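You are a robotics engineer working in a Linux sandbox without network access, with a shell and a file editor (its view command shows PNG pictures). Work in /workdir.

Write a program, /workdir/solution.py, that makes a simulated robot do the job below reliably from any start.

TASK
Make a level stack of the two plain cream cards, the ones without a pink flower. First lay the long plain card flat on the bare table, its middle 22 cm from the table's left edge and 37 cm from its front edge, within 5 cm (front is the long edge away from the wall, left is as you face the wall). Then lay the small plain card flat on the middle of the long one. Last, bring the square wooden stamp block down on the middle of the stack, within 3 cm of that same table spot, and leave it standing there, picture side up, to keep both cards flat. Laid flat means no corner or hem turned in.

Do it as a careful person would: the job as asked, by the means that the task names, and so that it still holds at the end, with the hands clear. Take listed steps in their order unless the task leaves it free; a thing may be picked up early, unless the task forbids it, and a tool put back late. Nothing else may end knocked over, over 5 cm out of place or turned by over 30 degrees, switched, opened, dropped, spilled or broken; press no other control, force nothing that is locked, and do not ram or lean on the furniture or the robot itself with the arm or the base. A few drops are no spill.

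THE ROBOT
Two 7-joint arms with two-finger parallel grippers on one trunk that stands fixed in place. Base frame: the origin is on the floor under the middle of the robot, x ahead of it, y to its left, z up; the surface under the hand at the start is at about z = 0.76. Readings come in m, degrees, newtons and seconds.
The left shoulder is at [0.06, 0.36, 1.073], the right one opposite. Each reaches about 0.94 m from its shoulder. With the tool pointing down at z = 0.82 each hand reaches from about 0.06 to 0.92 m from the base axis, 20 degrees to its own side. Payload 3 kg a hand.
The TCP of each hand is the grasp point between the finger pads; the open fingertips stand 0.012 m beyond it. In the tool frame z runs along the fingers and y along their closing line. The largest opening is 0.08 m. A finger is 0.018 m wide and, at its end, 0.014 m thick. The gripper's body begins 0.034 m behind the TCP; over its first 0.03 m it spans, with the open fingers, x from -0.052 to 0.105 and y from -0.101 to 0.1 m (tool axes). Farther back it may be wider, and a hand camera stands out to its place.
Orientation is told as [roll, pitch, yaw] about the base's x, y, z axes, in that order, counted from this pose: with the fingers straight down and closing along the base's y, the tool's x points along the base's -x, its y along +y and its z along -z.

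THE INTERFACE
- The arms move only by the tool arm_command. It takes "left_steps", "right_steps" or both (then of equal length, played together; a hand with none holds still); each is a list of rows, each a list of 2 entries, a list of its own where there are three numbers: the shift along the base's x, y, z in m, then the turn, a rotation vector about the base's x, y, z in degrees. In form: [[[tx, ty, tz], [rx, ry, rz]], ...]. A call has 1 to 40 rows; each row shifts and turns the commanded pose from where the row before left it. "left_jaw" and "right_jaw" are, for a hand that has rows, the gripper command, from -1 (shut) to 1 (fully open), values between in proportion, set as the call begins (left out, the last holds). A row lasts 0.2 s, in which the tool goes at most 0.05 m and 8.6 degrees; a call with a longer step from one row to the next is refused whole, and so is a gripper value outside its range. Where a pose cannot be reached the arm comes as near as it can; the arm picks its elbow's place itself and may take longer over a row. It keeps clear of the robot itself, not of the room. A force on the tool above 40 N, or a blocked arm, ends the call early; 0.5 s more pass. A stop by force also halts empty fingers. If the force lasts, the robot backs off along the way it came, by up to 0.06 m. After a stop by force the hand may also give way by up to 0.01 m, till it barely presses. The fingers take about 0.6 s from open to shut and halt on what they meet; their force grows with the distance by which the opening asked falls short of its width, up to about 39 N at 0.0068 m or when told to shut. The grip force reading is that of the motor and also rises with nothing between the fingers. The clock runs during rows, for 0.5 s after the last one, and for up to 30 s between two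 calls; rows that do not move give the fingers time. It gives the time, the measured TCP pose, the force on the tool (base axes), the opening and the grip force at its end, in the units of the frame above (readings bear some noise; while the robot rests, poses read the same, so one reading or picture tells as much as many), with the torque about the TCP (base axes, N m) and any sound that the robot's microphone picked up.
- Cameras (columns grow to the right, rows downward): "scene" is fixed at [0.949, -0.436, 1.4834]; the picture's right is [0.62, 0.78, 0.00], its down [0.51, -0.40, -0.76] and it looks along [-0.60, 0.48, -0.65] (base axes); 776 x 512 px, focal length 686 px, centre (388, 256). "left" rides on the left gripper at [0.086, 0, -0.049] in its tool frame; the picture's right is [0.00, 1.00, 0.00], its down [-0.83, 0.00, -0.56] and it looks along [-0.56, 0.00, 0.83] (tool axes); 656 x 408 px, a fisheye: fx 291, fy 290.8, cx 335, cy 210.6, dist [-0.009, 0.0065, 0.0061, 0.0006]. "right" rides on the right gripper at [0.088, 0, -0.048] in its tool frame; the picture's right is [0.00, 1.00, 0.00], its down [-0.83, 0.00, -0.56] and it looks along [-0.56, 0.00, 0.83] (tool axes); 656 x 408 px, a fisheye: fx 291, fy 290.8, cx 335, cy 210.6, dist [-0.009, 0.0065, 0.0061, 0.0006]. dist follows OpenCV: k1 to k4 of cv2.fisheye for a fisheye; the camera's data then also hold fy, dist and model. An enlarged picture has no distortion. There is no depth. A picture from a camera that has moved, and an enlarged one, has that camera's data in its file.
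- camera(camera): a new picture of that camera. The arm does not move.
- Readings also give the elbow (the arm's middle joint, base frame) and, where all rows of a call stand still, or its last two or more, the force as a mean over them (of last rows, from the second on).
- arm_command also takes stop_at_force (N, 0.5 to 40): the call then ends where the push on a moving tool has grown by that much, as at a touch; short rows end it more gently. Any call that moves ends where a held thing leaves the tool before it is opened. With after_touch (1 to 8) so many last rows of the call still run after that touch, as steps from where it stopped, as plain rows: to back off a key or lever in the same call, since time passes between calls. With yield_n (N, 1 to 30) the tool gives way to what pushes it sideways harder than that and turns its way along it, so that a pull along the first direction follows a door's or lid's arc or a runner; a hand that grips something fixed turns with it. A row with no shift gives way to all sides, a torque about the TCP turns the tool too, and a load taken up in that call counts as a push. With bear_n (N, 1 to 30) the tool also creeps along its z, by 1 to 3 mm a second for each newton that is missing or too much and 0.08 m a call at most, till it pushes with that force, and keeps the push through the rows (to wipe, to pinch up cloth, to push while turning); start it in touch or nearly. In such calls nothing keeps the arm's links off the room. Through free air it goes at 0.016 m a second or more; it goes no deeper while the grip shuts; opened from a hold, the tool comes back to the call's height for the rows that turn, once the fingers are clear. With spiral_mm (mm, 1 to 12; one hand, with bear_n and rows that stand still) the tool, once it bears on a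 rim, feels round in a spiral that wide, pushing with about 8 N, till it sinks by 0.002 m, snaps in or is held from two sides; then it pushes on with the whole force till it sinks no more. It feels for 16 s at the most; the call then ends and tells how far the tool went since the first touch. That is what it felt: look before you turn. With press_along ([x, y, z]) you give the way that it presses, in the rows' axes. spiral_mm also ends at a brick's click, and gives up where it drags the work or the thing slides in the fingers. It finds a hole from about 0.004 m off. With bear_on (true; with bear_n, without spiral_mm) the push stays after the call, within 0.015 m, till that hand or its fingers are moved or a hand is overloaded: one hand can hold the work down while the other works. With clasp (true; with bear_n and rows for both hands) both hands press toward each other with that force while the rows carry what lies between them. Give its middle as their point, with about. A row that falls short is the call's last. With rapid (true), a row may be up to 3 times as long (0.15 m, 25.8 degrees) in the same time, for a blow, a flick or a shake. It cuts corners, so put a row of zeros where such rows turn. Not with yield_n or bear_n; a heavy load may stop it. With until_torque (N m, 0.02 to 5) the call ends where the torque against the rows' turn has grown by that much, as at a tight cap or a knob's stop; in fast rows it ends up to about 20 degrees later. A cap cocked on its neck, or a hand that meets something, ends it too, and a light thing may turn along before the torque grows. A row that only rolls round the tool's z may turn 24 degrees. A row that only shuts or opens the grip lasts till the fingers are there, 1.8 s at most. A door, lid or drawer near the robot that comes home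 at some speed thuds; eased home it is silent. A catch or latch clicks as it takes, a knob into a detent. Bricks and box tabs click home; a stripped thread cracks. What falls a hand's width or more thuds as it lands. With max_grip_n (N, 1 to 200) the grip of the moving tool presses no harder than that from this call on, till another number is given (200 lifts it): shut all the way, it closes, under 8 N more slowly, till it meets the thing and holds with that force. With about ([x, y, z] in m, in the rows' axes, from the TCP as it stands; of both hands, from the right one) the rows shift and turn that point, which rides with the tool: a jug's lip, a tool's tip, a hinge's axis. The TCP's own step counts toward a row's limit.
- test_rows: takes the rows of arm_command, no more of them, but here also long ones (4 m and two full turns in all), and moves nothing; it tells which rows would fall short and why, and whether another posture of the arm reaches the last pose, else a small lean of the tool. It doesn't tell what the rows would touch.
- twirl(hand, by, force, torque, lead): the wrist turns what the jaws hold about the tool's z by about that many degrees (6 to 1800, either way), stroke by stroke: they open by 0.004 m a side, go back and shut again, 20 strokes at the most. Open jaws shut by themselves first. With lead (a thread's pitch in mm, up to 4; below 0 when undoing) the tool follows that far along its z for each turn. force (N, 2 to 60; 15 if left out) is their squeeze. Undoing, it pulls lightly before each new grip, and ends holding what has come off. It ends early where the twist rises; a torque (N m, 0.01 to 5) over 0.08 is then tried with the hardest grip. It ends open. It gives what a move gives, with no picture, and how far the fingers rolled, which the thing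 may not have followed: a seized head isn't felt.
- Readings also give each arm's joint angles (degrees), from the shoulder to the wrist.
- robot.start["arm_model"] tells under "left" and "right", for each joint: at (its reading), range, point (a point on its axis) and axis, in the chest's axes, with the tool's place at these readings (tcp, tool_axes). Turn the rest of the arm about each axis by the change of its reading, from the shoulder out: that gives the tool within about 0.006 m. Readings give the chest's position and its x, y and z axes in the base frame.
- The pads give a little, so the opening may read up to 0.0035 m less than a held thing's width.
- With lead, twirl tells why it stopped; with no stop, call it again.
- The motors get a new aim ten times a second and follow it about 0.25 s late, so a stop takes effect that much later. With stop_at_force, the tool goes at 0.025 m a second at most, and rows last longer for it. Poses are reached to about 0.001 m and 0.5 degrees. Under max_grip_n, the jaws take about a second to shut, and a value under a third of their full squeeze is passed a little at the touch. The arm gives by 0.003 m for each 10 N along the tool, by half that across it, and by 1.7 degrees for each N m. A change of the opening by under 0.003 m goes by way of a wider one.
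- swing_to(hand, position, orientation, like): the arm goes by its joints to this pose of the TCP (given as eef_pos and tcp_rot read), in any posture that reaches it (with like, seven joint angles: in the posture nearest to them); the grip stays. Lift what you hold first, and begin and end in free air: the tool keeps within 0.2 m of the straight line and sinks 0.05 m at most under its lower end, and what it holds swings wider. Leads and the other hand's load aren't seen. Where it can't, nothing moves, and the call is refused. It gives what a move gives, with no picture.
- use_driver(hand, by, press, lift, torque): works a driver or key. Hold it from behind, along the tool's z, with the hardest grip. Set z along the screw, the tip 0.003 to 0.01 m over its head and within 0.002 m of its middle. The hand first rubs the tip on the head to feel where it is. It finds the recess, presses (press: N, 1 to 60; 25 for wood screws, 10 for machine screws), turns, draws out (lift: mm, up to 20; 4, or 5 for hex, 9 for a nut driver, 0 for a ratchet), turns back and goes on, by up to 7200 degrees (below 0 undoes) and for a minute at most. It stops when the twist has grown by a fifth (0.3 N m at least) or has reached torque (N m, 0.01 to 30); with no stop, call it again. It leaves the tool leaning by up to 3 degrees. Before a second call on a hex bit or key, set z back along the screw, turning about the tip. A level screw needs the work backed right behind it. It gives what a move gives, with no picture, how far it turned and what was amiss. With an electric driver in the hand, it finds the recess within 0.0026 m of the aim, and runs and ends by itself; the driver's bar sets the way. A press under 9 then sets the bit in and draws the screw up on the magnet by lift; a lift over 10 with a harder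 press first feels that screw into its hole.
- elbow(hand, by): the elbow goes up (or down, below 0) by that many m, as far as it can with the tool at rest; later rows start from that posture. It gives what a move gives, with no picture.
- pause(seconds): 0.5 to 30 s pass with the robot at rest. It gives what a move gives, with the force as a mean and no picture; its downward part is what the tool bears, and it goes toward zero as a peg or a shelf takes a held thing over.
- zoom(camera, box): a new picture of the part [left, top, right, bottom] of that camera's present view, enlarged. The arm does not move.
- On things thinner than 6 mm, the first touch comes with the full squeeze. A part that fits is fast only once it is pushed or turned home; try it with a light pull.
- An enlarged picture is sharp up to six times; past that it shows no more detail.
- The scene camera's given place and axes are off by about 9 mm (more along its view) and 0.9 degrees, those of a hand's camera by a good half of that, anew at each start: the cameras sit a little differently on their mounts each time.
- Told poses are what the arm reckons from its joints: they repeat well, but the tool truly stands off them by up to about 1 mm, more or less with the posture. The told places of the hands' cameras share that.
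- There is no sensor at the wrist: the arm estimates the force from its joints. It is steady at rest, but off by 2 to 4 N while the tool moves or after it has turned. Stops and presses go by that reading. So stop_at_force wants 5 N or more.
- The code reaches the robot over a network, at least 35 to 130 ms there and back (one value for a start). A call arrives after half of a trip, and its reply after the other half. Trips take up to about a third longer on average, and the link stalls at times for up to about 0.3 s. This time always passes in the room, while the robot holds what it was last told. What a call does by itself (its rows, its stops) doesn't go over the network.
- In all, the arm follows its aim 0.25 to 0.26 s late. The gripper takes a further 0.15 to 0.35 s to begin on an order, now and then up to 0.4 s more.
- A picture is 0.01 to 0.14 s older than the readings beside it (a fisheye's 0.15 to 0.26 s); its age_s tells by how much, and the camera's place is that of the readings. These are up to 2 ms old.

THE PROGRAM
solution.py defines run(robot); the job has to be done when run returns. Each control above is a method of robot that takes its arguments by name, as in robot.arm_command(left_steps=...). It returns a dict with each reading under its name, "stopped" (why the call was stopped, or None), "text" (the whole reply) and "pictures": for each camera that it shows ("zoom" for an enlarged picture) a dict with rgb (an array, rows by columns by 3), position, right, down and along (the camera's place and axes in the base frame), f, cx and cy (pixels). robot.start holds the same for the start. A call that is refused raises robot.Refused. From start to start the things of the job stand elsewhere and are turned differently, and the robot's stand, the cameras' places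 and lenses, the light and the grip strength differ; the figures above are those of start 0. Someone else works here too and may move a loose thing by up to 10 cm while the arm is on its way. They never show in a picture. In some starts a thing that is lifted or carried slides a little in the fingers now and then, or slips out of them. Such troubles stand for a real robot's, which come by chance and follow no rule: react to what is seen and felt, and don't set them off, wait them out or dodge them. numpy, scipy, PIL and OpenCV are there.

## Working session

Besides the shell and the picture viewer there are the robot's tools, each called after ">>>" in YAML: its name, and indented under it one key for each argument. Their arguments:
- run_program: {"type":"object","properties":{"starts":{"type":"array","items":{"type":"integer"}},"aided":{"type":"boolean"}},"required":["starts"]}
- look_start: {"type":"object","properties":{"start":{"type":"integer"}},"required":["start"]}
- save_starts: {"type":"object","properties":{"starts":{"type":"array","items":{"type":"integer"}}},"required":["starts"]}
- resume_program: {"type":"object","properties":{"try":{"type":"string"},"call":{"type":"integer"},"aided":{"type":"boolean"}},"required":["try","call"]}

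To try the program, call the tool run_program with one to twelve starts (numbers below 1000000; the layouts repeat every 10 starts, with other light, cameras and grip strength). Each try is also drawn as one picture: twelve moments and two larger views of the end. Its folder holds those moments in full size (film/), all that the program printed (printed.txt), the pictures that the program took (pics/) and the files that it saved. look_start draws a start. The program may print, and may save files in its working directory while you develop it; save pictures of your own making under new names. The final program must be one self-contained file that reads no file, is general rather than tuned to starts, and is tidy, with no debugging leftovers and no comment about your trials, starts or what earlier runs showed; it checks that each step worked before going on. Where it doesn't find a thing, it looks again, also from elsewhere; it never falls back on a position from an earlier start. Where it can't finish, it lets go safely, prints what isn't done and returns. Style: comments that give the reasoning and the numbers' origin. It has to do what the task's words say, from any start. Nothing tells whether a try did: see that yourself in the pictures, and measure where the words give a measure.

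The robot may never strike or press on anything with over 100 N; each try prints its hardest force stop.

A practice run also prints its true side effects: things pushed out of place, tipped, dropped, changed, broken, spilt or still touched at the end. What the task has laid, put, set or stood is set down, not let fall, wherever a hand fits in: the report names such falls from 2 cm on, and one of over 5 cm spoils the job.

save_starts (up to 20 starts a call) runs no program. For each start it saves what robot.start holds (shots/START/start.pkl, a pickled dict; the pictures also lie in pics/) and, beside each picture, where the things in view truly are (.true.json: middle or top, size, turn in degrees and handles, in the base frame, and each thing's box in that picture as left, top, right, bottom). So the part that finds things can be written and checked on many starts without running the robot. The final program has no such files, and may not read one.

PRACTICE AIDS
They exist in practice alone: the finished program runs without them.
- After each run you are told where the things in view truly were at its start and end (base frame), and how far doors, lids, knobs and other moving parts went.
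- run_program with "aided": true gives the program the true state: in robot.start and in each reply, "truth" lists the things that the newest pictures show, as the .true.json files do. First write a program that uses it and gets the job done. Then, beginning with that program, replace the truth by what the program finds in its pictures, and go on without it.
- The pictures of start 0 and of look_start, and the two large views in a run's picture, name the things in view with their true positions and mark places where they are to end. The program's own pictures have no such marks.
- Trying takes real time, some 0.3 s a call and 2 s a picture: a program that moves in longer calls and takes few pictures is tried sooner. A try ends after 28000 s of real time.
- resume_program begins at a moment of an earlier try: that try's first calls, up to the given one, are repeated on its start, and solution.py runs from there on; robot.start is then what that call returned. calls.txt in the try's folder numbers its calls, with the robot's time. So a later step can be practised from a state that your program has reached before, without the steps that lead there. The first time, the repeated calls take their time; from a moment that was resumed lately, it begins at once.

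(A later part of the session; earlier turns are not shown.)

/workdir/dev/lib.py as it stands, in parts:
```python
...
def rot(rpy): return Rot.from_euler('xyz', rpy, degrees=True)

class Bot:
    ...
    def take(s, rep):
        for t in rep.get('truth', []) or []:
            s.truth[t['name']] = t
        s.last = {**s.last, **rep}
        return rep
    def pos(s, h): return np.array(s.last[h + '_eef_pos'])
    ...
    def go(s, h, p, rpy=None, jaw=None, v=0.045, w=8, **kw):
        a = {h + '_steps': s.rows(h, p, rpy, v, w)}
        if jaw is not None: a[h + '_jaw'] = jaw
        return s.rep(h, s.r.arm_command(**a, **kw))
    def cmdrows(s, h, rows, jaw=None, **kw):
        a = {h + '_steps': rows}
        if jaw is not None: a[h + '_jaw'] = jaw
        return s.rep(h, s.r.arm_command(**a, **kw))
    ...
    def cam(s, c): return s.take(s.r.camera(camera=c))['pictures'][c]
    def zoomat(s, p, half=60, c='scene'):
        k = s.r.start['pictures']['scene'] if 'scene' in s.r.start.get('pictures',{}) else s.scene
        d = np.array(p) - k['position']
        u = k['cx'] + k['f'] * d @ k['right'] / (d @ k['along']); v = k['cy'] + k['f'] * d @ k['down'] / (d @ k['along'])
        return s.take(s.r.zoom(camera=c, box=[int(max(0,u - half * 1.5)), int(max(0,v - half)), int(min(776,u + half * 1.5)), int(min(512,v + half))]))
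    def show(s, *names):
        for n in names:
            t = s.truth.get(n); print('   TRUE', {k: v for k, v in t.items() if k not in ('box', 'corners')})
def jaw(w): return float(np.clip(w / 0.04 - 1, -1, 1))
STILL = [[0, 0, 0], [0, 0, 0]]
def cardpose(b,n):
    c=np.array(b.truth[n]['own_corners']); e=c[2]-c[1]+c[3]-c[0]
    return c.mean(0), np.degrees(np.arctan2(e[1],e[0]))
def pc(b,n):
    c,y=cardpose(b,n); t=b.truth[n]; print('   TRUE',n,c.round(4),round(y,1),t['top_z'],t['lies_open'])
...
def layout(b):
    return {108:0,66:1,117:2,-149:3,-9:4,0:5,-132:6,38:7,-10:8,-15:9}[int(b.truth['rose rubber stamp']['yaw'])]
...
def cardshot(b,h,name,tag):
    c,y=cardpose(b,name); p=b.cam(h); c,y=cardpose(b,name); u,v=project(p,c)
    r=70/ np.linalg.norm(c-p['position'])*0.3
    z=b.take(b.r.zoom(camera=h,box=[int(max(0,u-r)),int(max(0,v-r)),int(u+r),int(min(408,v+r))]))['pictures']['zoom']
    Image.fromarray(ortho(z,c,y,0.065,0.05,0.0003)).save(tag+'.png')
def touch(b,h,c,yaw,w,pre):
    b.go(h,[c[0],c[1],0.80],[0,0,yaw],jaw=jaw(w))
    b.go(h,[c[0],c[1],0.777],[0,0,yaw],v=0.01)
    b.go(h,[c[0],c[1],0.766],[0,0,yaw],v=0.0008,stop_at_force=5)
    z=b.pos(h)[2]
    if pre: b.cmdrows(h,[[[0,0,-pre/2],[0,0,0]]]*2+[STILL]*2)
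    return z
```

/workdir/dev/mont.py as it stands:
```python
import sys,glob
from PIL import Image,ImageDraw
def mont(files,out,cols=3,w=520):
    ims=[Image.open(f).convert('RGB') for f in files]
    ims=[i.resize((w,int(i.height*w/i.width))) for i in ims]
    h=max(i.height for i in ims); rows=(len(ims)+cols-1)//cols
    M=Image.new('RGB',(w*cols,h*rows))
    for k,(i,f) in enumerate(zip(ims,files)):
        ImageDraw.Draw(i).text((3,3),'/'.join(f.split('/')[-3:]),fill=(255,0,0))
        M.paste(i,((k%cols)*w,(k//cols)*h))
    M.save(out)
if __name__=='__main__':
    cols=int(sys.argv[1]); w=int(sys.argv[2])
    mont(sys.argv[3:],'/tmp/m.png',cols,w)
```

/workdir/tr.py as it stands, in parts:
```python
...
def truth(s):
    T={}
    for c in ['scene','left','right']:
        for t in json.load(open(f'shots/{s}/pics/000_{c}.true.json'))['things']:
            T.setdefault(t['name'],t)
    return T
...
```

View /tmp/m.png

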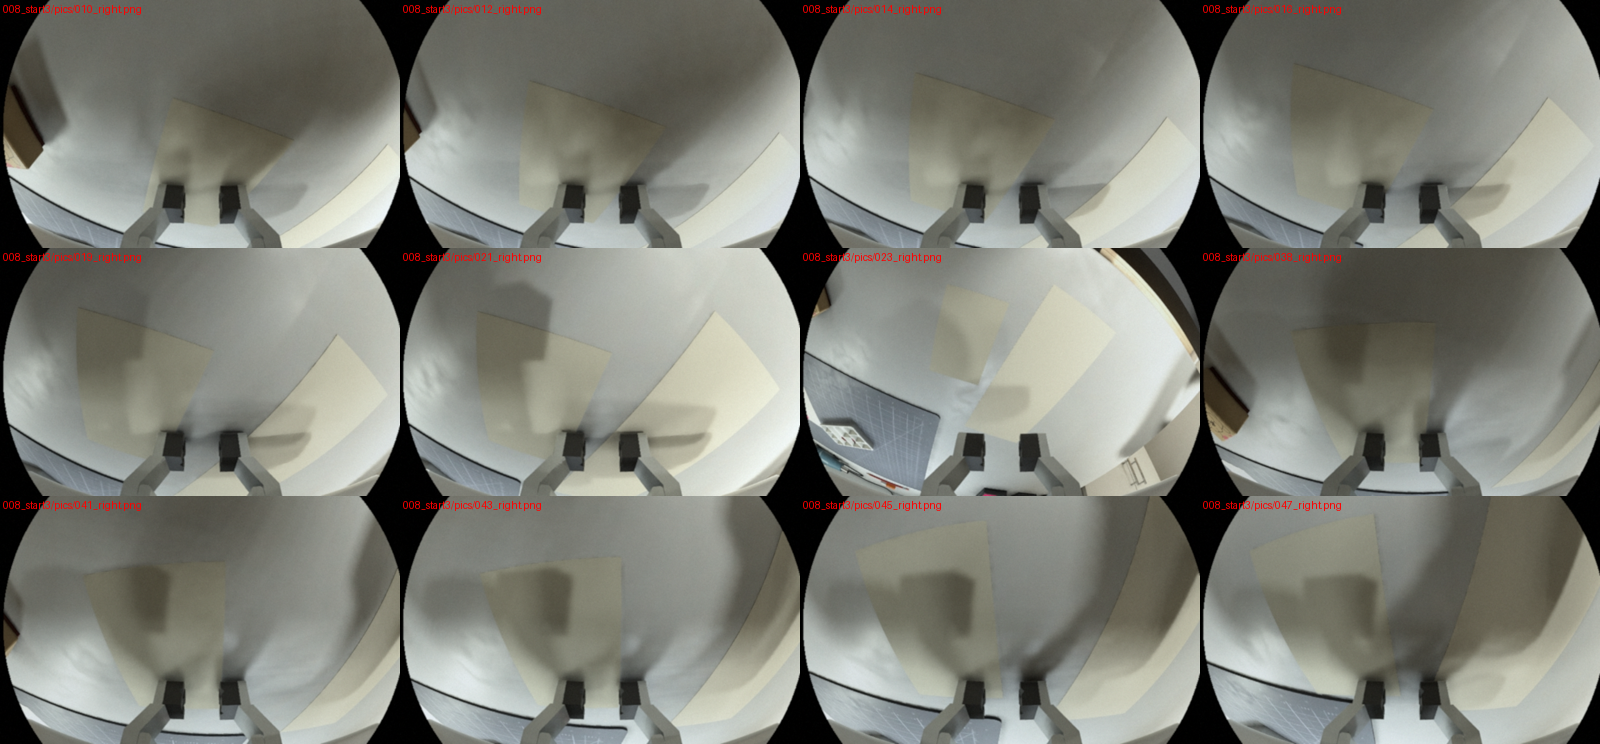

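```bash
cd /workdir; sed -n '5,13p;28,42p' runs/008_start3/log.txt | grep '^t=' | sed 's/T=\[[^]]*\]//' | cut -c1-100
cat > dev/e8.py <<'E'
def run2(robot):
    b = Bot(robot)
    S,L='paper offcut','blank card'
    PARK={'left':[0.36,0.55,1.0],'right':[0.36,-0.55,1.0]}
    sgn=1
    for h,o in (('right','left'),('left','right')):
        b.go(o,b.pos(o)+[0,0,0.05 if b.pos(o)[2]<0.9 else 0]); b.go(o,PARK[o],[0,0,0])
        c,y=cardpose(b,L); b.go(h,[c[0],c[1],0.9],[0,0,y])
        for mode,pre,step in [('after',.002,.0005),('slow',.002,.00025),('direct',.002,.0005),('direct',.0025,.0003),('bear',5,0),('after',.0025,.001)]:
            c,y=cardpose(b,L)
            b.go(h,[c[0],c[1],0.79],[0,0,y],jaw=jaw(0.05))
            b.go(h,[c[0],c[1],0.777],[0,0,y],v=0.01)
            st=[];kw={}
            if mode=='after':
                n=int(round(pre/step))
                r=b.cmdrows(h,[[[0,0,-0.0008],[0,0,0]]]*12+[[[0,0,-step],[0,0,0]]]*n,stop_at_force=5,after_touch=n); st.append('40 N' in str(r['stopped']))
            elif mode=='direct':
                r=b.go(h,[c[0],c[1],0.7733-pre],[0,0,y],v=step); st.append(bool(r['stopped']))
            else:
                r=b.go(h,[c[0],c[1],0.766],[0,0,y],v=0.0008,stop_at_force=5); st.append('40 N' in str(r['stopped']))
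                if mode=='slow': r=b.cmdrows(h,[[[0,0,-step],[0,0,0]]]*int(pre/step)); st.append(bool(r['stopped']))
                else: kw=dict(bear_n=pre)
            F0=r[h+'_contact_force'][2]; p0=b.pos(h)
            d=np.array([0.1,0.1,0])*sgn
            r=b.cmdrows(h,[STILL]*2+[[(d/16).tolist(),[0,0,sgn*20/16]]]*16,**kw); st.append(bool(r['stopped'])); sgn=-sgn
            b.cam(h); c2,y2=cardpose(b,L)
            print('RES',h,mode,pre,step,st,'F',F0,r[h+'_contact_force'][2],'slip',((c2-c)-(b.pos(h)-p0))[:2].round(4),round(y2-y,1))
            b.cmdrows(h,[[[0,0,0.005],[0,0,0]]]*3)
    h='left'
    c,ys=cardpose(b,S); cl,yl=cardpose(b,L)
    b.go('right',PARK['right'])
    z=touch(b,h,c,ys,0.08,0)
    b.cmdrows(h,[STILL]*3,jaw=jaw(0.052)); b.cam(h)
    b.cmdrows(h,[[[0,0,0.004],[0,0,0]]]*3); b.cam(h)
    b.go(h,[cl[0],cl[1],z+0.012],[0,0,yl],v=0.02); b.cam(h)
    b.go(h,[cl[0],cl[1],z+0.0025],[0,0,yl],v=0.003)
    b.cmdrows(h,[STILL]*3,jaw=jaw(0.075)); b.cam(h); pc(b,S); pc(b,L)
    b.go(h,b.pos(h)+[0,0,0.03]); b.cam(h); cardshot(b,h,S,'a0')
    b.go(h,b.pos(h)+[0,0,0.06]); cardshot(b,h,S,'a1'); pc(b,S)
    b.go(h,b.pos(h),[0,0,yl-90]); cardshot(b,h,S,'a2'); b.zoomat(cl,40)
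E
cat dev/lib.py dev/e8.py > solution.py
```

```text
t=9.5 right p=[0.3498, -0.2295, 0.7735] r=[0.1, -0.2, -6.9] F=[-0.5, -0.3, -0.2]  w=0.0202 g=0.1 sto
t=11.0 right p=[0.3496, -0.2296, 0.7735] r=[0.1, -0.2, -6.9] F=[-0.1, 0.1, 0.2]  w=0.0202 g=0.0 stop
t=13.1 right p=[0.35, -0.2293, 0.7737] r=[-0.1, -0.4, 25.0] F=[-0.5, -0.2, -1.6]  w=0.0202 g=0.1 sto
t=14.7 right p=[0.3496, -0.2049, 0.7736] r=[-0.1, -0.3, 24.9] F=[-0.2, -1.5, -1.0]  w=0.0202 g=0.1 s
t=16.3 right p=[0.3502, -0.1795, 0.7735] r=[-0.1, -0.4, 24.9] F=[0.8, -1.6, -1.7]  w=0.0202 g=0.1 st
t=28.0 right p=[0.3504, -0.1489, 0.7735] r=[0.0, 0.0, 4.7] F=[-2.3, -1.8, 10.1]  w=0.0202 g=0.0 stop
t=32.6 right p=[0.3507, -0.2473, 0.7735] r=[0.0, 0.0, 4.8] F=[0.2, 2.0, 5.0]  w=0.0202 g=0.0 stop=No
t=35.8 left p=[0.3039, 0.0155, 0.8997] r=[0.2, 0.3, -93.4] F=[1.2, 1.6, -1.3]  w=0.0 g=28.6 stop=Non
t=36.9 left p=[0.305, -0.0326, 0.8005] r=[-0.2, -0.1, -93.3] F=[-0.2, 1.6, 0.1]  w=0.0101 g=0.0 stop
t=38.1 left p=[0.304, -0.0336, 0.7766] r=[-0.1, -0.2, -93.8] F=[0.7, 1.0, -2.3]  w=0.0101 g=0.1 stop
t=40.1 left p=[0.3037, -0.0335, 0.773] r=[-0.1, -0.3, -93.8] F=[1.0, -0.1, 1.4]  w=0.0101 g=0.3 stop
t=41.4 left p=[0.3038, -0.0338, 0.7729] r=[-0.1, -0.3, -93.7] F=[-0.1, 0.9, 6.1]  w=0.0101 g=0.0 sto
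t=43.0 right p=[0.3699, -0.2236, 0.7734] r=[0.0, 0.2, 4.7] F=[-1.7, -2.0, -2.6]  w=0.0202 g=0.1 stop
t=44.6 right p=[0.3898, -0.1984, 0.7736] r=[0.0, 0.1, 4.7] F=[-1.8, -0.8, -2.3]  w=0.0202 g=0.1 stop
t=46.2 right p=[0.4097, -0.1737, 0.7735] r=[0.0, 0.1, 4.7] F=[-1.3, -1.4, -2.0]  w=0.0202 g=0.1 stop
```

>>> run_program:
  starts: [3]
  aided: true

```text
start 3: the program ran to its end; ended at 161 s after 104 calls; force stops 0; side effects: none; picture: runs/009_start3/film.png
truly, at the start (base frame, m): blank card middle [0.37, -0.07, 0.76], its own corners [[0.261, -0.03, 0.76], [0.264, -0.118, 0.76], [0.479, -0.111, 0.76], [0.476, -0.022, 0.76]], 100% lying open; table left side top [0.58, 0.08, 0.76], turned -90.0 degrees; paper offcut middle [0.35, -0.23, 0.76], its own corners [[0.304, -0.194, 0.76], [0.297, -0.254, 0.76], [0.396, -0.266, 0.76], [0.403, -0.206, 0.76]], 100% lying open; rose rubber stamp middle [0.359, -0.367, 0.771], turned -149.0 degrees; white lamp head middle [0.796, -0.066, 1.188], turned to -0.0 degrees (shut 0.0, open 35.0); green ink pad lid middle [0.762, 0.14, 0.774], turned -94.0 degrees; porcelain palette middle [0.679, -0.366, 0.771], turned -55.0 degrees; pink ink pad lid middle [0.762, 0.045, 0.774], turned -87.0 degrees; green ink pad middle [0.762, 0.14, 0.767], turned -94.0 degrees; pink ink pad middle [0.762, 0.045, 0.767], turned -87.0 degrees; blue ink pad lid middle [0.762, 0.235, 0.774], turned -88.0 degrees; blue ink pad middle [0.762, 0.235, 0.767], turned -88.0 degrees; cutting mat middle [0.701, -0.45, 0.761], turned -90.0 degrees; purple ink cap middle [0.925, 0.128, 0.822], turned -88.0 degrees; blue ink cap middle [0.925, 0.094, 0.822], turned -97.0 degrees; orange ink cap middle [0.925, 0.162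, 0.822], turned -85.0 degrees
truly, at the end (base frame, m): blank card middle [0.373, -0.071, 0.76], its own corners [[0.263, -0.033, 0.76], [0.268, -0.121, 0.76], [0.484, -0.109, 0.76], [0.479, -0.02, 0.76]], 100% lying open; table left side top [0.58, 0.08, 0.76], turned -90.0 degrees; paper offcut middle [0.375, -0.071, 0.761], its own corners [[0.324, -0.045, 0.761], [0.328, -0.105, 0.761], [0.426, -0.098, 0.761], [0.421, -0.038, 0.761]], 100% lying open; rose rubber stamp middle [0.359, -0.367, 0.771], turned -149.0 degrees; stamped flower card middle [0.643, -0.522, 0.763], its own corners [[0.535, -0.478, 0.763], [0.536, -0.567, 0.763], [0.752, -0.565, 0.763], [0.751, -0.477, 0.763]], 100% lying open; pink ink pad lid middle [0.762, 0.045, 0.774], turned -87.0 degrees; pink ink pad middle [0.762, 0.045, 0.767], turned -87.0 degrees; water brush head middle [0.718, -0.571, 0.77], turned -178.0 degrees; cutting mat middle [0.701, -0.45, 0.761], turned -90.0 degrees; porcelain palette middle [0.679, -0.366, 0.771], turned -55.0 degrees; water brush middle [0.721, -0.641, 0.77], turned -178.0 degrees
truly, parts that move: white lamp head turns from 0 (shut) to 35 (open) degrees: -0 at the start, -0 to -0 on the way, -0 at the end
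```

```bash
cd /workdir; d=$(ls -d runs/* | tail -1); grep -v '^t=' $d/log.txt | cut -c1-200;  python3 dev/mont.py 4 400 $(ls $d/pics/*.png | tail -n 12)
```

```text
RES right after 0.002 0.0005 [False, False] F 4.4 3.2 slip [-0.0001  0.0002] 19.6
RES right slow 0.002 0.00025 [False, False, False] F 4.9 5.5 slip [0.0002 0.0001] -19.8
RES right direct 0.002 0.0005 [False, False] F 12.8 6.2 slip [0.0005 0.0003] 19.9
RES right direct 0.0025 0.0003 [False, False] F 5.2 5.8 slip [0.0003 0.0005] -19.7
RES right bear 5 0 [False, False] F -0.4 5.1 slip [-0.0005 -0.0003] 19.9
RES right after 0.0025 0.001 [False, False] F 3.7 2.5 slip [0.0004 0.    ] -19.8
RES left after 0.002 0.0005 [False, False] F 7.3 5.8 slip [ 0.0001 -0.0003] 20.0
RES left slow 0.002 0.00025 [False, False, False] F 4.1 3.7 slip [ 0.0006 -0.0001] -19.5
RES left direct 0.002 0.0005 [False, False] F 8.5 5.6 slip [ 0.     -0.0011] 19.6
RES left direct 0.0025 0.0003 [False, False] F 3.7 4.1 slip [0.0002 0.0003] -19.6
RES left bear 5 0 [False, False] F 0.9 3.1 slip [ 0.0002 -0.0005] 20.0
RES left after 0.0025 0.001 [False, False] F 2.4 3.3 slip [ 0.0008 -0.0008] -19.8
   TRUE paper offcut [ 0.3748 -0.0715  0.761 ] 4.1 0.761 1.0
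   TRUE blank card [ 0.3735 -0.0708  0.76  ] 3.3 0.76 1.0
   TRUE paper offcut [ 0.3748 -0.0715  0.761 ] 4.1 0.761 1.0
```

View /tmp/m.png

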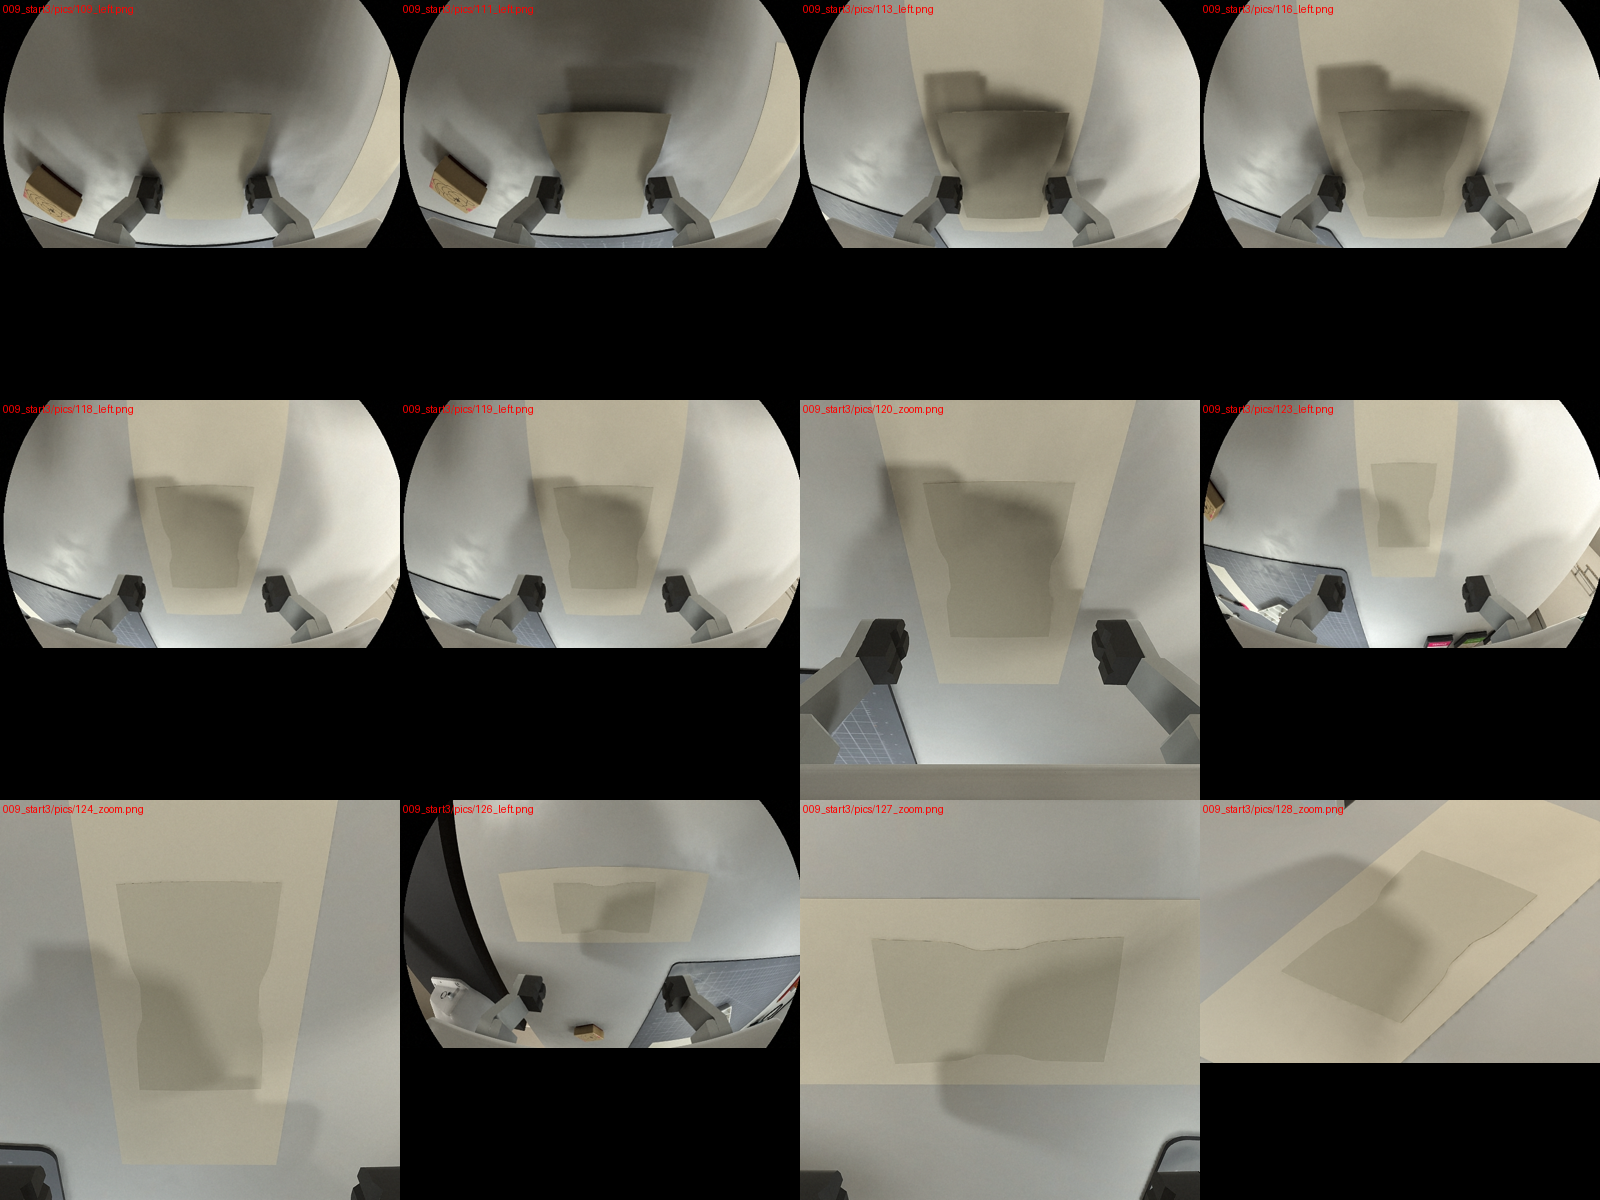

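```bash
cd /workdir; cat > dev/e9.py <<'E'
def run2(robot):
    b = Bot(robot)
    S,L='paper offcut','blank card'
    PARK={'left':[0.36,0.55,1.0],'right':[0.36,-0.55,1.0]}
    h,o=('left','right') if layout(b) in (8,1) else ('right','left')
    b.go(o,PARK[o]); b.cam(h)
    for k,w in enumerate((0.065,0.0635,0.062,0.0605,0.059)):
        c,ys=cardpose(b,S)
        z=touch(b,h,c,ys,0.08,0); st=[]; g=[]
        def note(r): st.append(r['stopped'] and r['stopped'][30:55]); g.append(r[h+'_finger_force'])
        note(b.cmdrows(h,[STILL]*3,jaw=jaw(w)))
        note(b.cmdrows(h,[[[0,0,0.004],[0,0,0]]]*3)); b.cam(h); t0=b.truth[S]['top_z']
        if k==2: b.take(robot.zoom(camera=h,box=[400,270,500,370]))
        note(b.cmdrows(h,[[[0.005,0.01,0],[0,0,1]]]*15))
        note(b.cmdrows(h,[[[-0.005,-0.01,0],[0,0,-1]]]*15)); b.cam(h)
        print('RES',w,b.last[h+'_width'],st,g,t0,b.truth[S]['top_z'],[k[2] for k in b.truth[S]['own_corners']])
        b.go(h,[c[0],c[1],z+0.0015],[0,0,ys],v=0.003)
        b.cmdrows(h,[STILL]*3,jaw=jaw(0.076))
        b.go(h,[c[0],c[1],0.87],[0,0,ys]); cardshot(b,h,S,f'after{k}')
E
cat dev/lib.py dev/e9.py > solution.py
```

```text
(no output)
```

>>> run_program:
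  starts: [8,4]
  aided: true

```text
start 8: the program ran to its end; ended at 101 s after 73 calls; force stops 1, the hardest at 40 N; side effects: none; picture: runs/010_start8/film.png
truly, at the start (base frame, m): blank card middle [0.37, 0.13, 0.76], its own corners [[0.261, 0.17, 0.76], [0.264, 0.082, 0.76], [0.479, 0.09, 0.76], [0.476, 0.178, 0.76]], 100% lying open; table left side top [0.58, 0.28, 0.76], turned -90.0 degrees; paper offcut middle [0.35, -0.03, 0.76], its own corners [[0.304, 0.006, 0.76], [0.297, -0.054, 0.76], [0.396, -0.066, 0.76], [0.403, -0.006, 0.76]], 100% lying open; rose rubber stamp middle [0.232, -0.219, 0.771], turned -10.0 degrees; porcelain palette middle [0.679, -0.165, 0.771], turned -55.0 degrees; cutting mat middle [0.701, -0.25, 0.761], turned -90.0 degrees; white lamp head middle [0.796, 0.134, 1.188], turned to -0.0 degrees (shut 0.0, open 35.0); stamped flower card middle [0.643, -0.321, 0.763], its own corners [[0.535, -0.278, 0.763], [0.536, -0.367, 0.763], [0.752, -0.365, 0.763], [0.751, -0.276, 0.763]], 100% lying open; pink ink pad lid middle [0.762, 0.245, 0.774], turned -87.0 degrees; pink ink pad middle [0.762, 0.245, 0.767], turned -87.0 degrees; green ink pad lid middle [0.762, 0.34, 0.774], turned -94.0 degrees; blue ink pad lid middle [0.762, 0.435, 0.774], turned -88.0 degrees; green ink pad middle [0.762, 0.34, 0.767], turned -94.0 degrees; blue ink pad middle [0.762, 0.435, 0.767], turned -88.0 degrees; water brush head middle [0.719, -0.371, 0.77], turned -178.0 degrees
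truly, at the end (base frame, m): blank card middle [0.37, 0.13, 0.76], its own corners [[0.261, 0.17, 0.76], [0.264, 0.082, 0.76], [0.479, 0.09, 0.76], [0.476, 0.178, 0.76]], 100% lying open; table left side top [0.58, 0.28, 0.76], turned -90.0 degrees; paper offcut middle [0.349, -0.032, 0.76], its own corners [[0.303, 0.005, 0.76], [0.296, -0.055, 0.76], [0.394, -0.068, 0.76], [0.402, -0.008, 0.76]], 100% lying open; rose rubber stamp middle [0.232, -0.219, 0.771], turned -10.0 degrees; porcelain palette middle [0.679, -0.165, 0.771], turned -55.0 degrees; stamped flower card middle [0.643, -0.321, 0.763], its own corners [[0.535, -0.278, 0.763], [0.536, -0.367, 0.763], [0.752, -0.365, 0.763], [0.751, -0.276, 0.763]], 100% lying open; cutting mat middle [0.701, -0.25, 0.761], turned -90.0 degrees; water brush middle [0.721, -0.441, 0.77], turned -178.0 degrees
truly, parts that move: white lamp head turns from 0 (shut) to 35 (open) degrees: -0 at the start, -0 to -0 on the way, -0 at the end

start 4: the program ran to its end; ended at 103 s after 73 calls; force stops 1, the hardest at 40 N; side effects: none; picture: runs/010_start4/film.png
truly, at the start (base frame, m): blank card middle [0.37, 0.03, 0.76], its own corners [[0.261, 0.07, 0.76], [0.264, -0.018, 0.76], [0.479, -0.011, 0.76], [0.476, 0.078, 0.76]], 100% lying open; table left side top [0.58, 0.18, 0.76], turned -90.0 degrees; paper offcut middle [0.35, -0.13, 0.76], its own corners [[0.304, -0.094, 0.76], [0.297, -0.154, 0.76], [0.396, -0.166, 0.76], [0.403, -0.106, 0.76]], 100% lying open; rose rubber stamp middle [0.423, -0.442, 0.771], turned -9.0 degrees; porcelain palette middle [0.679, -0.266, 0.771], turned -55.0 degrees; cutting mat middle [0.701, -0.35, 0.761], turned -90.0 degrees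; stamped flower card middle [0.643, -0.422, 0.763], its own corners [[0.535, -0.378, 0.763], [0.536, -0.467, 0.763], [0.752, -0.465, 0.763], [0.751, -0.377, 0.763]], 100% lying open; pink ink pad lid middle [0.762, 0.145, 0.774], turned -87.0 degrees; green ink pad lid middle [0.762, 0.24, 0.774], turned -94.0 degrees; pink ink pad middle [0.762, 0.145, 0.767], turned -87.0 degrees; green ink pad middle [0.762, 0.24, 0.767], turned -94.0 degrees; water brush head middle [0.718, -0.471, 0.77], turned -178.0 degrees; blue ink pad lid middle [0.762, 0.335, 0.774], turned -88.0 degrees; blue ink pad middle [0.762, 0.335, 0.767], turned -88.0 degrees; water brush middle [0.721, -0.541, 0.77], turned -178.0 degrees
truly, at the end (base frame, m): blank card middle [0.37, 0.03, 0.76], its own corners [[0.261, 0.07, 0.76], [0.264, -0.018, 0.76], [0.479, -0.011, 0.76], [0.476, 0.078, 0.76]], 100% lying open; table left side top [0.58, 0.18, 0.76], turned -90.0 degrees; paper offcut middle [0.35, -0.129, 0.76], its own corners [[0.304, -0.093, 0.76], [0.297, -0.153, 0.76], [0.396, -0.164, 0.76], [0.403, -0.105, 0.76]], 100% lying open; rose rubber stamp middle [0.423, -0.442, 0.771], turned -9.0 degrees; porcelain palette middle [0.679, -0.266, 0.771], turned -55.0 degrees; stamped flower card middle [0.643, -0.422, 0.763], its own corners [[0.535, -0.378, 0.763], [0.536, -0.467, 0.763], [0.752, -0.465, 0.763], [0.751, -0.377, 0.763]], 100% lying open; cutting mat middle [0.701, -0.35, 0.761], turned -90.0 degrees
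```

```bash
cd /workdir; ds=$(ls -d runs/* | tail -2); for d in $ds; do grep -v '^t=' $d/log.txt | cut -c1-300; done;  python3 dev/mont.py 6 260 $(for d in $ds; do ls $d/after*.png; ls $d/pics/*zoom.png | sed -n 3p; done)
```

```text
RES 0.065 0.0651 [None, None, None, None] [0.3, 0.1, 0.0, 0.0] 0.76 0.76 [0.76, 0.76, 0.76, 0.76]
RES 0.0635 0.064 [None, None, None, None] [0.0, 0.0, 0.0, 0.1] 0.76 0.76 [0.76, 0.76, 0.76, 0.76]
RES 0.062 0.0781 [' the force on the tool pa', None, None, None] [0.0, 0.1, 0.0, 0.1] 0.76 0.76 [0.76, 0.76, 0.76, 0.76]
RES 0.0605 0.0607 [None, None, None, None] [1.8, 1.8, 1.8, 1.6] 0.772 0.772 [0.772, 0.772, 0.771, 0.772]
RES 0.059 0.0592 [None, None, None, None] [0.1, 0.0, 0.1, 0.2] 0.76 0.76 [0.76, 0.76, 0.76, 0.76]
RES 0.065 0.0649 [None, None, None, None] [0.0, 0.1, 0.1, 0.1] 0.76 0.76 [0.76, 0.76, 0.76, 0.76]
RES 0.0635 0.0639 [None, None, None, None] [0.0, 0.1, 0.0, 0.1] 0.76 0.76 [0.76, 0.76, 0.76, 0.76]
RES 0.062 0.0619 [None, None, None, None] [0.0, 0.1, 0.0, 0.0] 0.76 0.76 [0.76, 0.76, 0.76, 0.76]
RES 0.0605 0.068 ['the force on the tool pas', None, None, None] [0.0, 0.1, 0.1, 0.0] 0.76 0.76 [0.76, 0.76, 0.76, 0.76]
RES 0.059 0.0595 [None, None, None, None] [2.2, 1.6, 1.9, 1.8] 0.772 0.772 [0.772, 0.772, 0.771, 0.771]
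```

View /tmp/m.png

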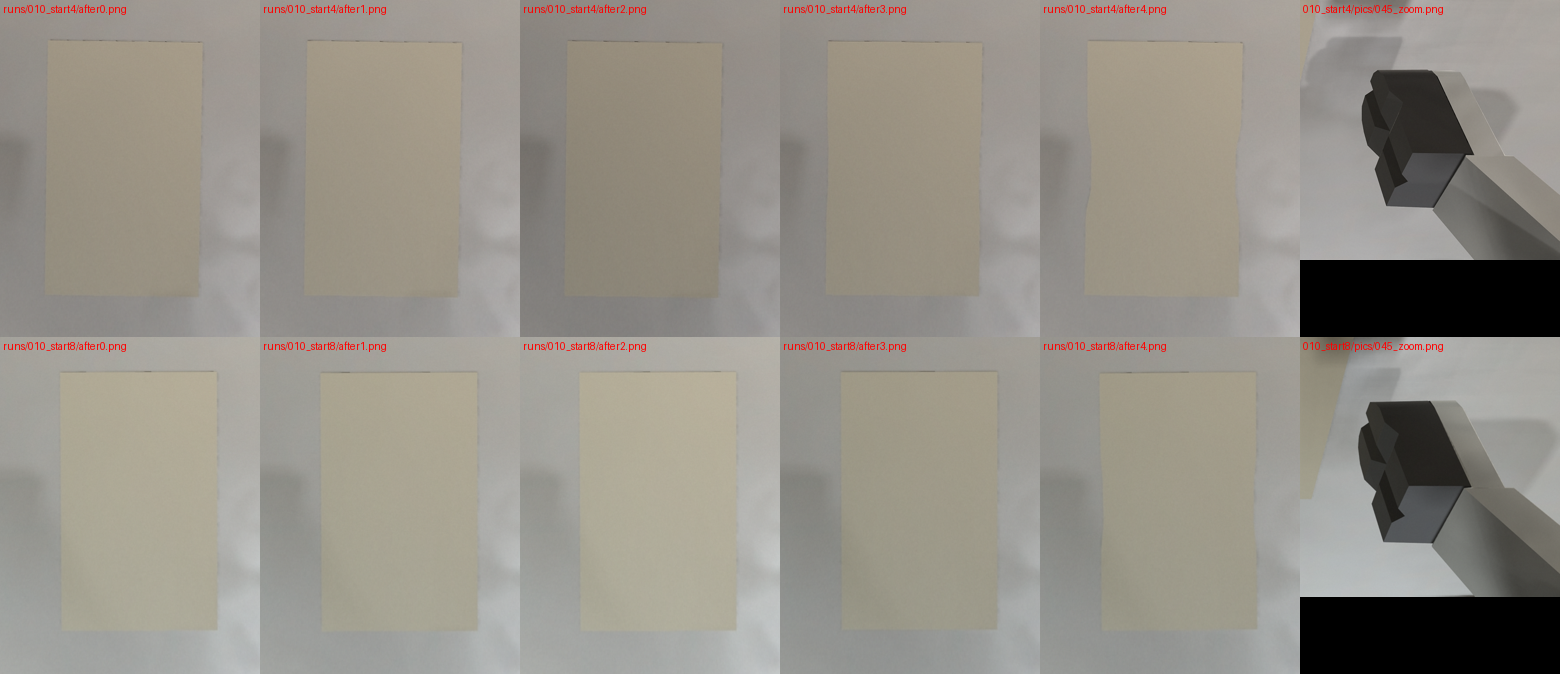

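```bash
cd /workdir; cat > dev/e10.py <<'E'
def press(b,h,c,yaw,w):
    touch(b,h,c,yaw,w,0); b.cmdrows(h,[[[0,0,-0.0003],[0,0,0]]]*7)
def run2(robot):
    b = Bot(robot)
    S,L='paper offcut','blank card'
    PARK={'left':[0.36,0.55,1.0],'right':[0.36,-0.55,1.0]}
    h,o=('left','right') if layout(b) in (8,1) else ('right','left')
    b.go(o,PARK[o]); b.cam(h)
    front=b.truth['table left side']['top'][0]-0.37
    c,ys=cardpose(b,S); cl,yl=cardpose(b,L)
    p=c+rot([0,0,ys]).apply([0.015,0,0])
    b.go(h,[p[0],p[1],0.85],[0,0,ys])
    press(b,h,p,ys,0.02)
    d=np.array([front+0.015+0.015-p[0],0,0]); b.cmdrows(h,[[(d/14).tolist(),[0,0,-ys/14]]]*14)
    b.cmdrows(h,[[[0,0,0.005],[0,0,0]]]*3); b.go(h,b.pos(h)+[0,0,0.1],jaw=1); b.cam(h); pc(b,S); b.show(S)
    for k,w in enumerate((0.0605,0.059,0.057)):
        c,ys=cardpose(b,S); p=c+rot([0,0,ys]).apply([-0.031,0,0])
        b.go(h,[p[0],p[1],0.80],[0,0,ys],jaw=1)
        b.go(h,[p[0],p[1],0.7724-0.006],[0,0,ys],v=0.005,stop_at_force=6); st=[]; g=[]
        def note(r): st.append(r['stopped'] and r['stopped'][30:55]); g.append(r[h+'_finger_force'])
        note(b.cmdrows(h,[STILL]*3,jaw=jaw(w))); b.cam(h)
        note(b.cmdrows(h,[[[0,0,0.004],[0,0,0]]]*4)); b.cam(h); t0=b.truth[S]['top_z']
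        note(b.cmdrows(h,[[[0.012,0.005,0],[0,0,1]]]*15))
        note(b.cmdrows(h,[[[-0.012,-0.005,0],[0,0,-1]]]*15)); b.cam(h)
        print('RES',w,b.last[h+'_width'],st,g,t0,b.truth[S]['top_z'],[k[2] for k in b.truth[S]['own_corners']])
        if k<2: b.go(h,[p[0],p[1],0.7724-0.006],[0,0,ys],v=0.003)
        else:
            p=cl+rot([0,0,yl]).apply([-0.031,0,0]); b.go(h,[p[0],p[1],b.pos(h)[2]],[0,0,yl],v=0.015); b.go(h,[p[0],p[1],0.775],[0,0,yl],v=0.003)
        b.cmdrows(h,[STILL]*3,jaw=jaw(0.076))
        b.go(h,[p[0],p[1],0.80],None); b.go(h,[p[0]+0.03,p[1],0.87],None); cardshot(b,h,S,f'after{k}'); pc(b,S)
    c,ys=cardpose(b,S); pc(b,L)
    press(b,h,c,ys,0.02)
    for d in ([0.005,0,0],[0,0.003,0]):
        b.cmdrows(h,[[d,[0,0,0]]]*5); b.cam(h); pc(b,S); pc(b,L)
    b.go(h,b.pos(h)+[0,0,0.1])
E
cat dev/lib.py dev/e10.py > solution.py
```

```text
(no output)
```

>>> run_program:
  starts: [8,3]
  aided: true

```text
start 8: the program ran to its end; ended at 90 s after 66 calls; force stops 0; side effects: none; picture: runs/011_start8/film.png
truly, at the start (base frame, m): blank card middle [0.37, 0.13, 0.76], its own corners [[0.261, 0.17, 0.76], [0.264, 0.082, 0.76], [0.479, 0.09, 0.76], [0.476, 0.178, 0.76]], 100% lying open; table left side top [0.58, 0.28, 0.76], turned -90.0 degrees; paper offcut middle [0.35, -0.03, 0.76], its own corners [[0.304, 0.006, 0.76], [0.297, -0.054, 0.76], [0.396, -0.066, 0.76], [0.403, -0.006, 0.76]], 100% lying open; rose rubber stamp middle [0.232, -0.219, 0.771], turned -10.0 degrees; porcelain palette middle [0.679, -0.165, 0.771], turned -55.0 degrees; cutting mat middle [0.701, -0.25, 0.761], turned -90.0 degrees; white lamp head middle [0.796, 0.134, 1.188], turned to -0.0 degrees (shut 0.0, open 35.0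); stamped flower card middle [0.643, -0.321, 0.763], its own corners [[0.535, -0.278, 0.763], [0.536, -0.367, 0.763], [0.752, -0.365, 0.763], [0.751, -0.276, 0.763]], 100% lying open; pink ink pad lid middle [0.762, 0.245, 0.774], turned -87.0 degrees; pink ink pad middle [0.762, 0.245, 0.767], turned -87.0 degrees; green ink pad lid middle [0.762, 0.34, 0.774], turned -94.0 degrees; blue ink pad lid middle [0.762, 0.435, 0.774], turned -88.0 degrees; green ink pad middle [0.762, 0.34, 0.767], turned -94.0 degrees; blue ink pad middle [0.762, 0.435, 0.767], turned -88.0 degrees; water brush head middle [0.719, -0.371, 0.77], turned -178.0 degrees
truly, at the end (base frame, m): blank card middle [0.37, 0.13, 0.76], its own corners [[0.261, 0.17, 0.76], [0.264, 0.082, 0.76], [0.479, 0.09, 0.76], [0.476, 0.178, 0.76]], 100% lying open; table left side top [0.58, 0.28, 0.76], turned -90.0 degrees; paper offcut middle [0.249, -0.02, 0.76], its own corners [[0.199, 0.009, 0.76], [0.2, -0.049, 0.76], [0.299, -0.051, 0.76], [0.299, 0.009, 0.76]], 100% lying open; rose rubber stamp middle [0.232, -0.219, 0.771], turned -10.0 degrees; stamped flower card middle [0.643, -0.321, 0.763], its own corners [[0.535, -0.278, 0.763], [0.536, -0.367, 0.763], [0.752, -0.365, 0.763], [0.751, -0.276, 0.763]], 100% lying open; water brush middle [0.721, -0.441, 0.77], turned -178.0 degrees
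truly, parts that move: white lamp head turns from 0 (shut) to 35 (open) degrees: -0 at the start, -0 to -0 on the way, -0 at the end

start 3: the program ran to its end; ended at 86 s after 66 calls; force stops 4, the hardest at 40 N; side effects: none; picture: runs/011_start3/film.png
truly, at the start (base frame, m): blank card middle [0.37, -0.07, 0.76], its own corners [[0.261, -0.03, 0.76], [0.264, -0.118, 0.76], [0.479, -0.111, 0.76], [0.476, -0.022, 0.76]], 100% lying open; table left side top [0.58, 0.08, 0.76], turned -90.0 degrees; paper offcut middle [0.35, -0.23, 0.76], its own corners [[0.304, -0.194, 0.76], [0.297, -0.254, 0.76], [0.396, -0.266, 0.76], [0.403, -0.206, 0.76]], 100% lying open; rose rubber stamp middle [0.359, -0.367, 0.771], turned -149.0 degrees; white lamp head middle [0.796, -0.066, 1.188], turned to -0.0 degrees (shut 0.0, open 35.0); green ink pad lid middle [0.762, 0.14, 0.774], turned -94.0 degrees; porcelain palette middle [0.679, -0.366, 0.771], turned -55.0 degrees; pink ink pad lid middle [0.762, 0.045, 0.774], turned -87.0 degrees; green ink pad middle [0.762, 0.14, 0.767], turned -94.0 degrees; pink ink pad middle [0.762, 0.045, 0.767], turned -87.0 degrees; blue ink pad lid middle [0.762, 0.235, 0.774], turned -88.0 degrees; blue ink pad middle [0.762, 0.235, 0.767], turned -88.0 degrees; cutting mat middle [0.701, -0.45, 0.761], turned -90.0 degrees; purple ink cap middle [0.925, 0.128, 0.822], turned -88.0 degrees; blue ink cap middle [0.925, 0.094, 0.822], turned -97.0 degrees; orange ink cap middle [0.925, 0.162, 0.822], turned -85.0 degrees
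truly, at the end (base frame, m): blank card middle [0.395, -0.055, 0.76], its own corners [[0.286, -0.014, 0.76], [0.288, -0.102, 0.76], [0.504, -0.096, 0.76], [0.502, -0.008, 0.76]], 100% lying open; table left side top [0.58, 0.08, 0.76], turned -90.0 degrees; paper offcut middle [0.395, -0.055, 0.761], its own corners [[0.344, -0.028, 0.761], [0.348, -0.086, 0.761], [0.446, -0.084, 0.761], [0.444, -0.024, 0.761]], 100% lying open; rose rubber stamp middle [0.359, -0.367, 0.771], turned -149.0 degrees; pink ink pad lid middle [0.762, 0.045, 0.774], turned -87.0 degrees; pink ink pad middle [0.762, 0.045, 0.767], turned -87.0 degrees; green ink pad lid middle [0.762, 0.14, 0.774], turned -94.0 degrees; green ink pad middle [0.762, 0.14, 0.767], turned -94.0 degrees; porcelain palette middle [0.679, -0.366, 0.771], turned -55.0 degrees
truly, parts that move: white lamp head turns from 0 (shut) to 35 (open) degrees: -0 at the start, -0 to -0 on the way, -0 at the end
```

```bash
cd /workdir; ds=$(ls -d runs/* | tail -2); for d in $ds; do grep -v '^t=' $d/log.txt | cut -c1-240; done;  python3 dev/mont.py 6 260 $(for d in $ds; do ls $d/after*.png; ls $d/pics/*[tf].png | sed -n '4p;5p;15p'; done)
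```

```text
   TRUE paper offcut [ 0.349 -0.23   0.76 ] -6.9 0.76 1.0
   TRUE {'name': 'paper offcut', 'centre': [0.349, -0.23, 0.76], 'top_z': 0.76, 'own_corners': [[0.303, -0.194, 0.76], [0.296, -0.254, 0.76], [0.395, -0.266, 0.76], [0.402, -0.206, 0.76]], 'lies_open': 1.0}
RES 0.0605 0.0605 [None, None, None, None] [1.8, 1.9, 1.1, 1.9] 0.782 0.782 [0.78, 0.777, 0.774, 0.773]
   TRUE paper offcut [ 0.3498 -0.2305  0.76  ] -6.3 0.76 1.0
RES 0.059 0.0594 [None, None, None, None] [2.1, 1.3, 1.3, 1.1] 0.776 0.776 [0.776, 0.776, 0.774, 0.774]
   TRUE paper offcut [ 0.3505 -0.2318  0.76  ] -6.1 0.76 1.0
RES 0.057 0.0574 [None, None, None, None] [1.9, 1.6, 1.7, 1.7] 0.781 0.777 [0.777, 0.777, 0.775, 0.775]
   TRUE paper offcut [ 0.37   -0.0707  0.761 ] 2.0 0.761 1.0
   TRUE blank card [ 0.3698 -0.0703  0.76  ] 2.0 0.76 1.0
   TRUE paper offcut [ 0.3945 -0.0698  0.761 ] 2.0 0.761 1.0
   TRUE blank card [ 0.3945 -0.069   0.76  ] 1.6 0.76 1.0
   TRUE paper offcut [ 0.3955 -0.0558  0.761 ] 2.0 0.761 1.0
   TRUE blank card [ 0.3955 -0.0552  0.76  ] 1.5 0.76 1.0
   TRUE paper offcut [ 0.2255 -0.0325  0.76  ] -0.6 0.76 1.0
   TRUE {'name': 'paper offcut', 'centre': [0.226, -0.033, 0.76], 'top_z': 0.76, 'own_corners': [[0.176, -0.002, 0.76], [0.175, -0.062, 0.76], [0.275, -0.063, 0.76], [0.276, -0.003, 0.76]], 'lies_open': 1.0}
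RES 0.0605 0.0609 [None, None, None, None] [1.5, 1.8, 1.4, 1.7] 0.776 0.776 [0.775, 0.775, 0.773, 0.773]
   TRUE paper offcut [ 0.2245 -0.033   0.76  ] -1.1 0.76 1.0
RES 0.059 0.0595 [None, None, None, None] [2.2, 1.7, 2.0, 1.4] 0.776 0.776 [0.776, 0.776, 0.774, 0.775]
   TRUE paper offcut [ 0.2245 -0.0335  0.76  ] -0.6 0.76 1.0
RES 0.057 0.0575 ['the held thing left the t', None, None, None] [2.3, 0.1, 0.1, 0.1] 0.76 0.76 [0.76, 0.76, 0.76, 0.76]
   TRUE paper offcut [ 0.2245 -0.0345  0.76  ] -0.6 0.76 1.0
   TRUE blank card [0.37 0.13 0.76] 2.1 0.76 1.0
   TRUE paper offcut [ 0.2485 -0.0353  0.76  ] -0.9 0.76 1.0
   TRUE blank card [0.37 0.13 0.76] 2.1 0.76 1.0
   TRUE paper offcut [ 0.2492 -0.0205  0.76  ] -0.6 0.76 1.0
   TRUE blank card [0.37 0.13 0.76] 2.1 0.76 1.0
```

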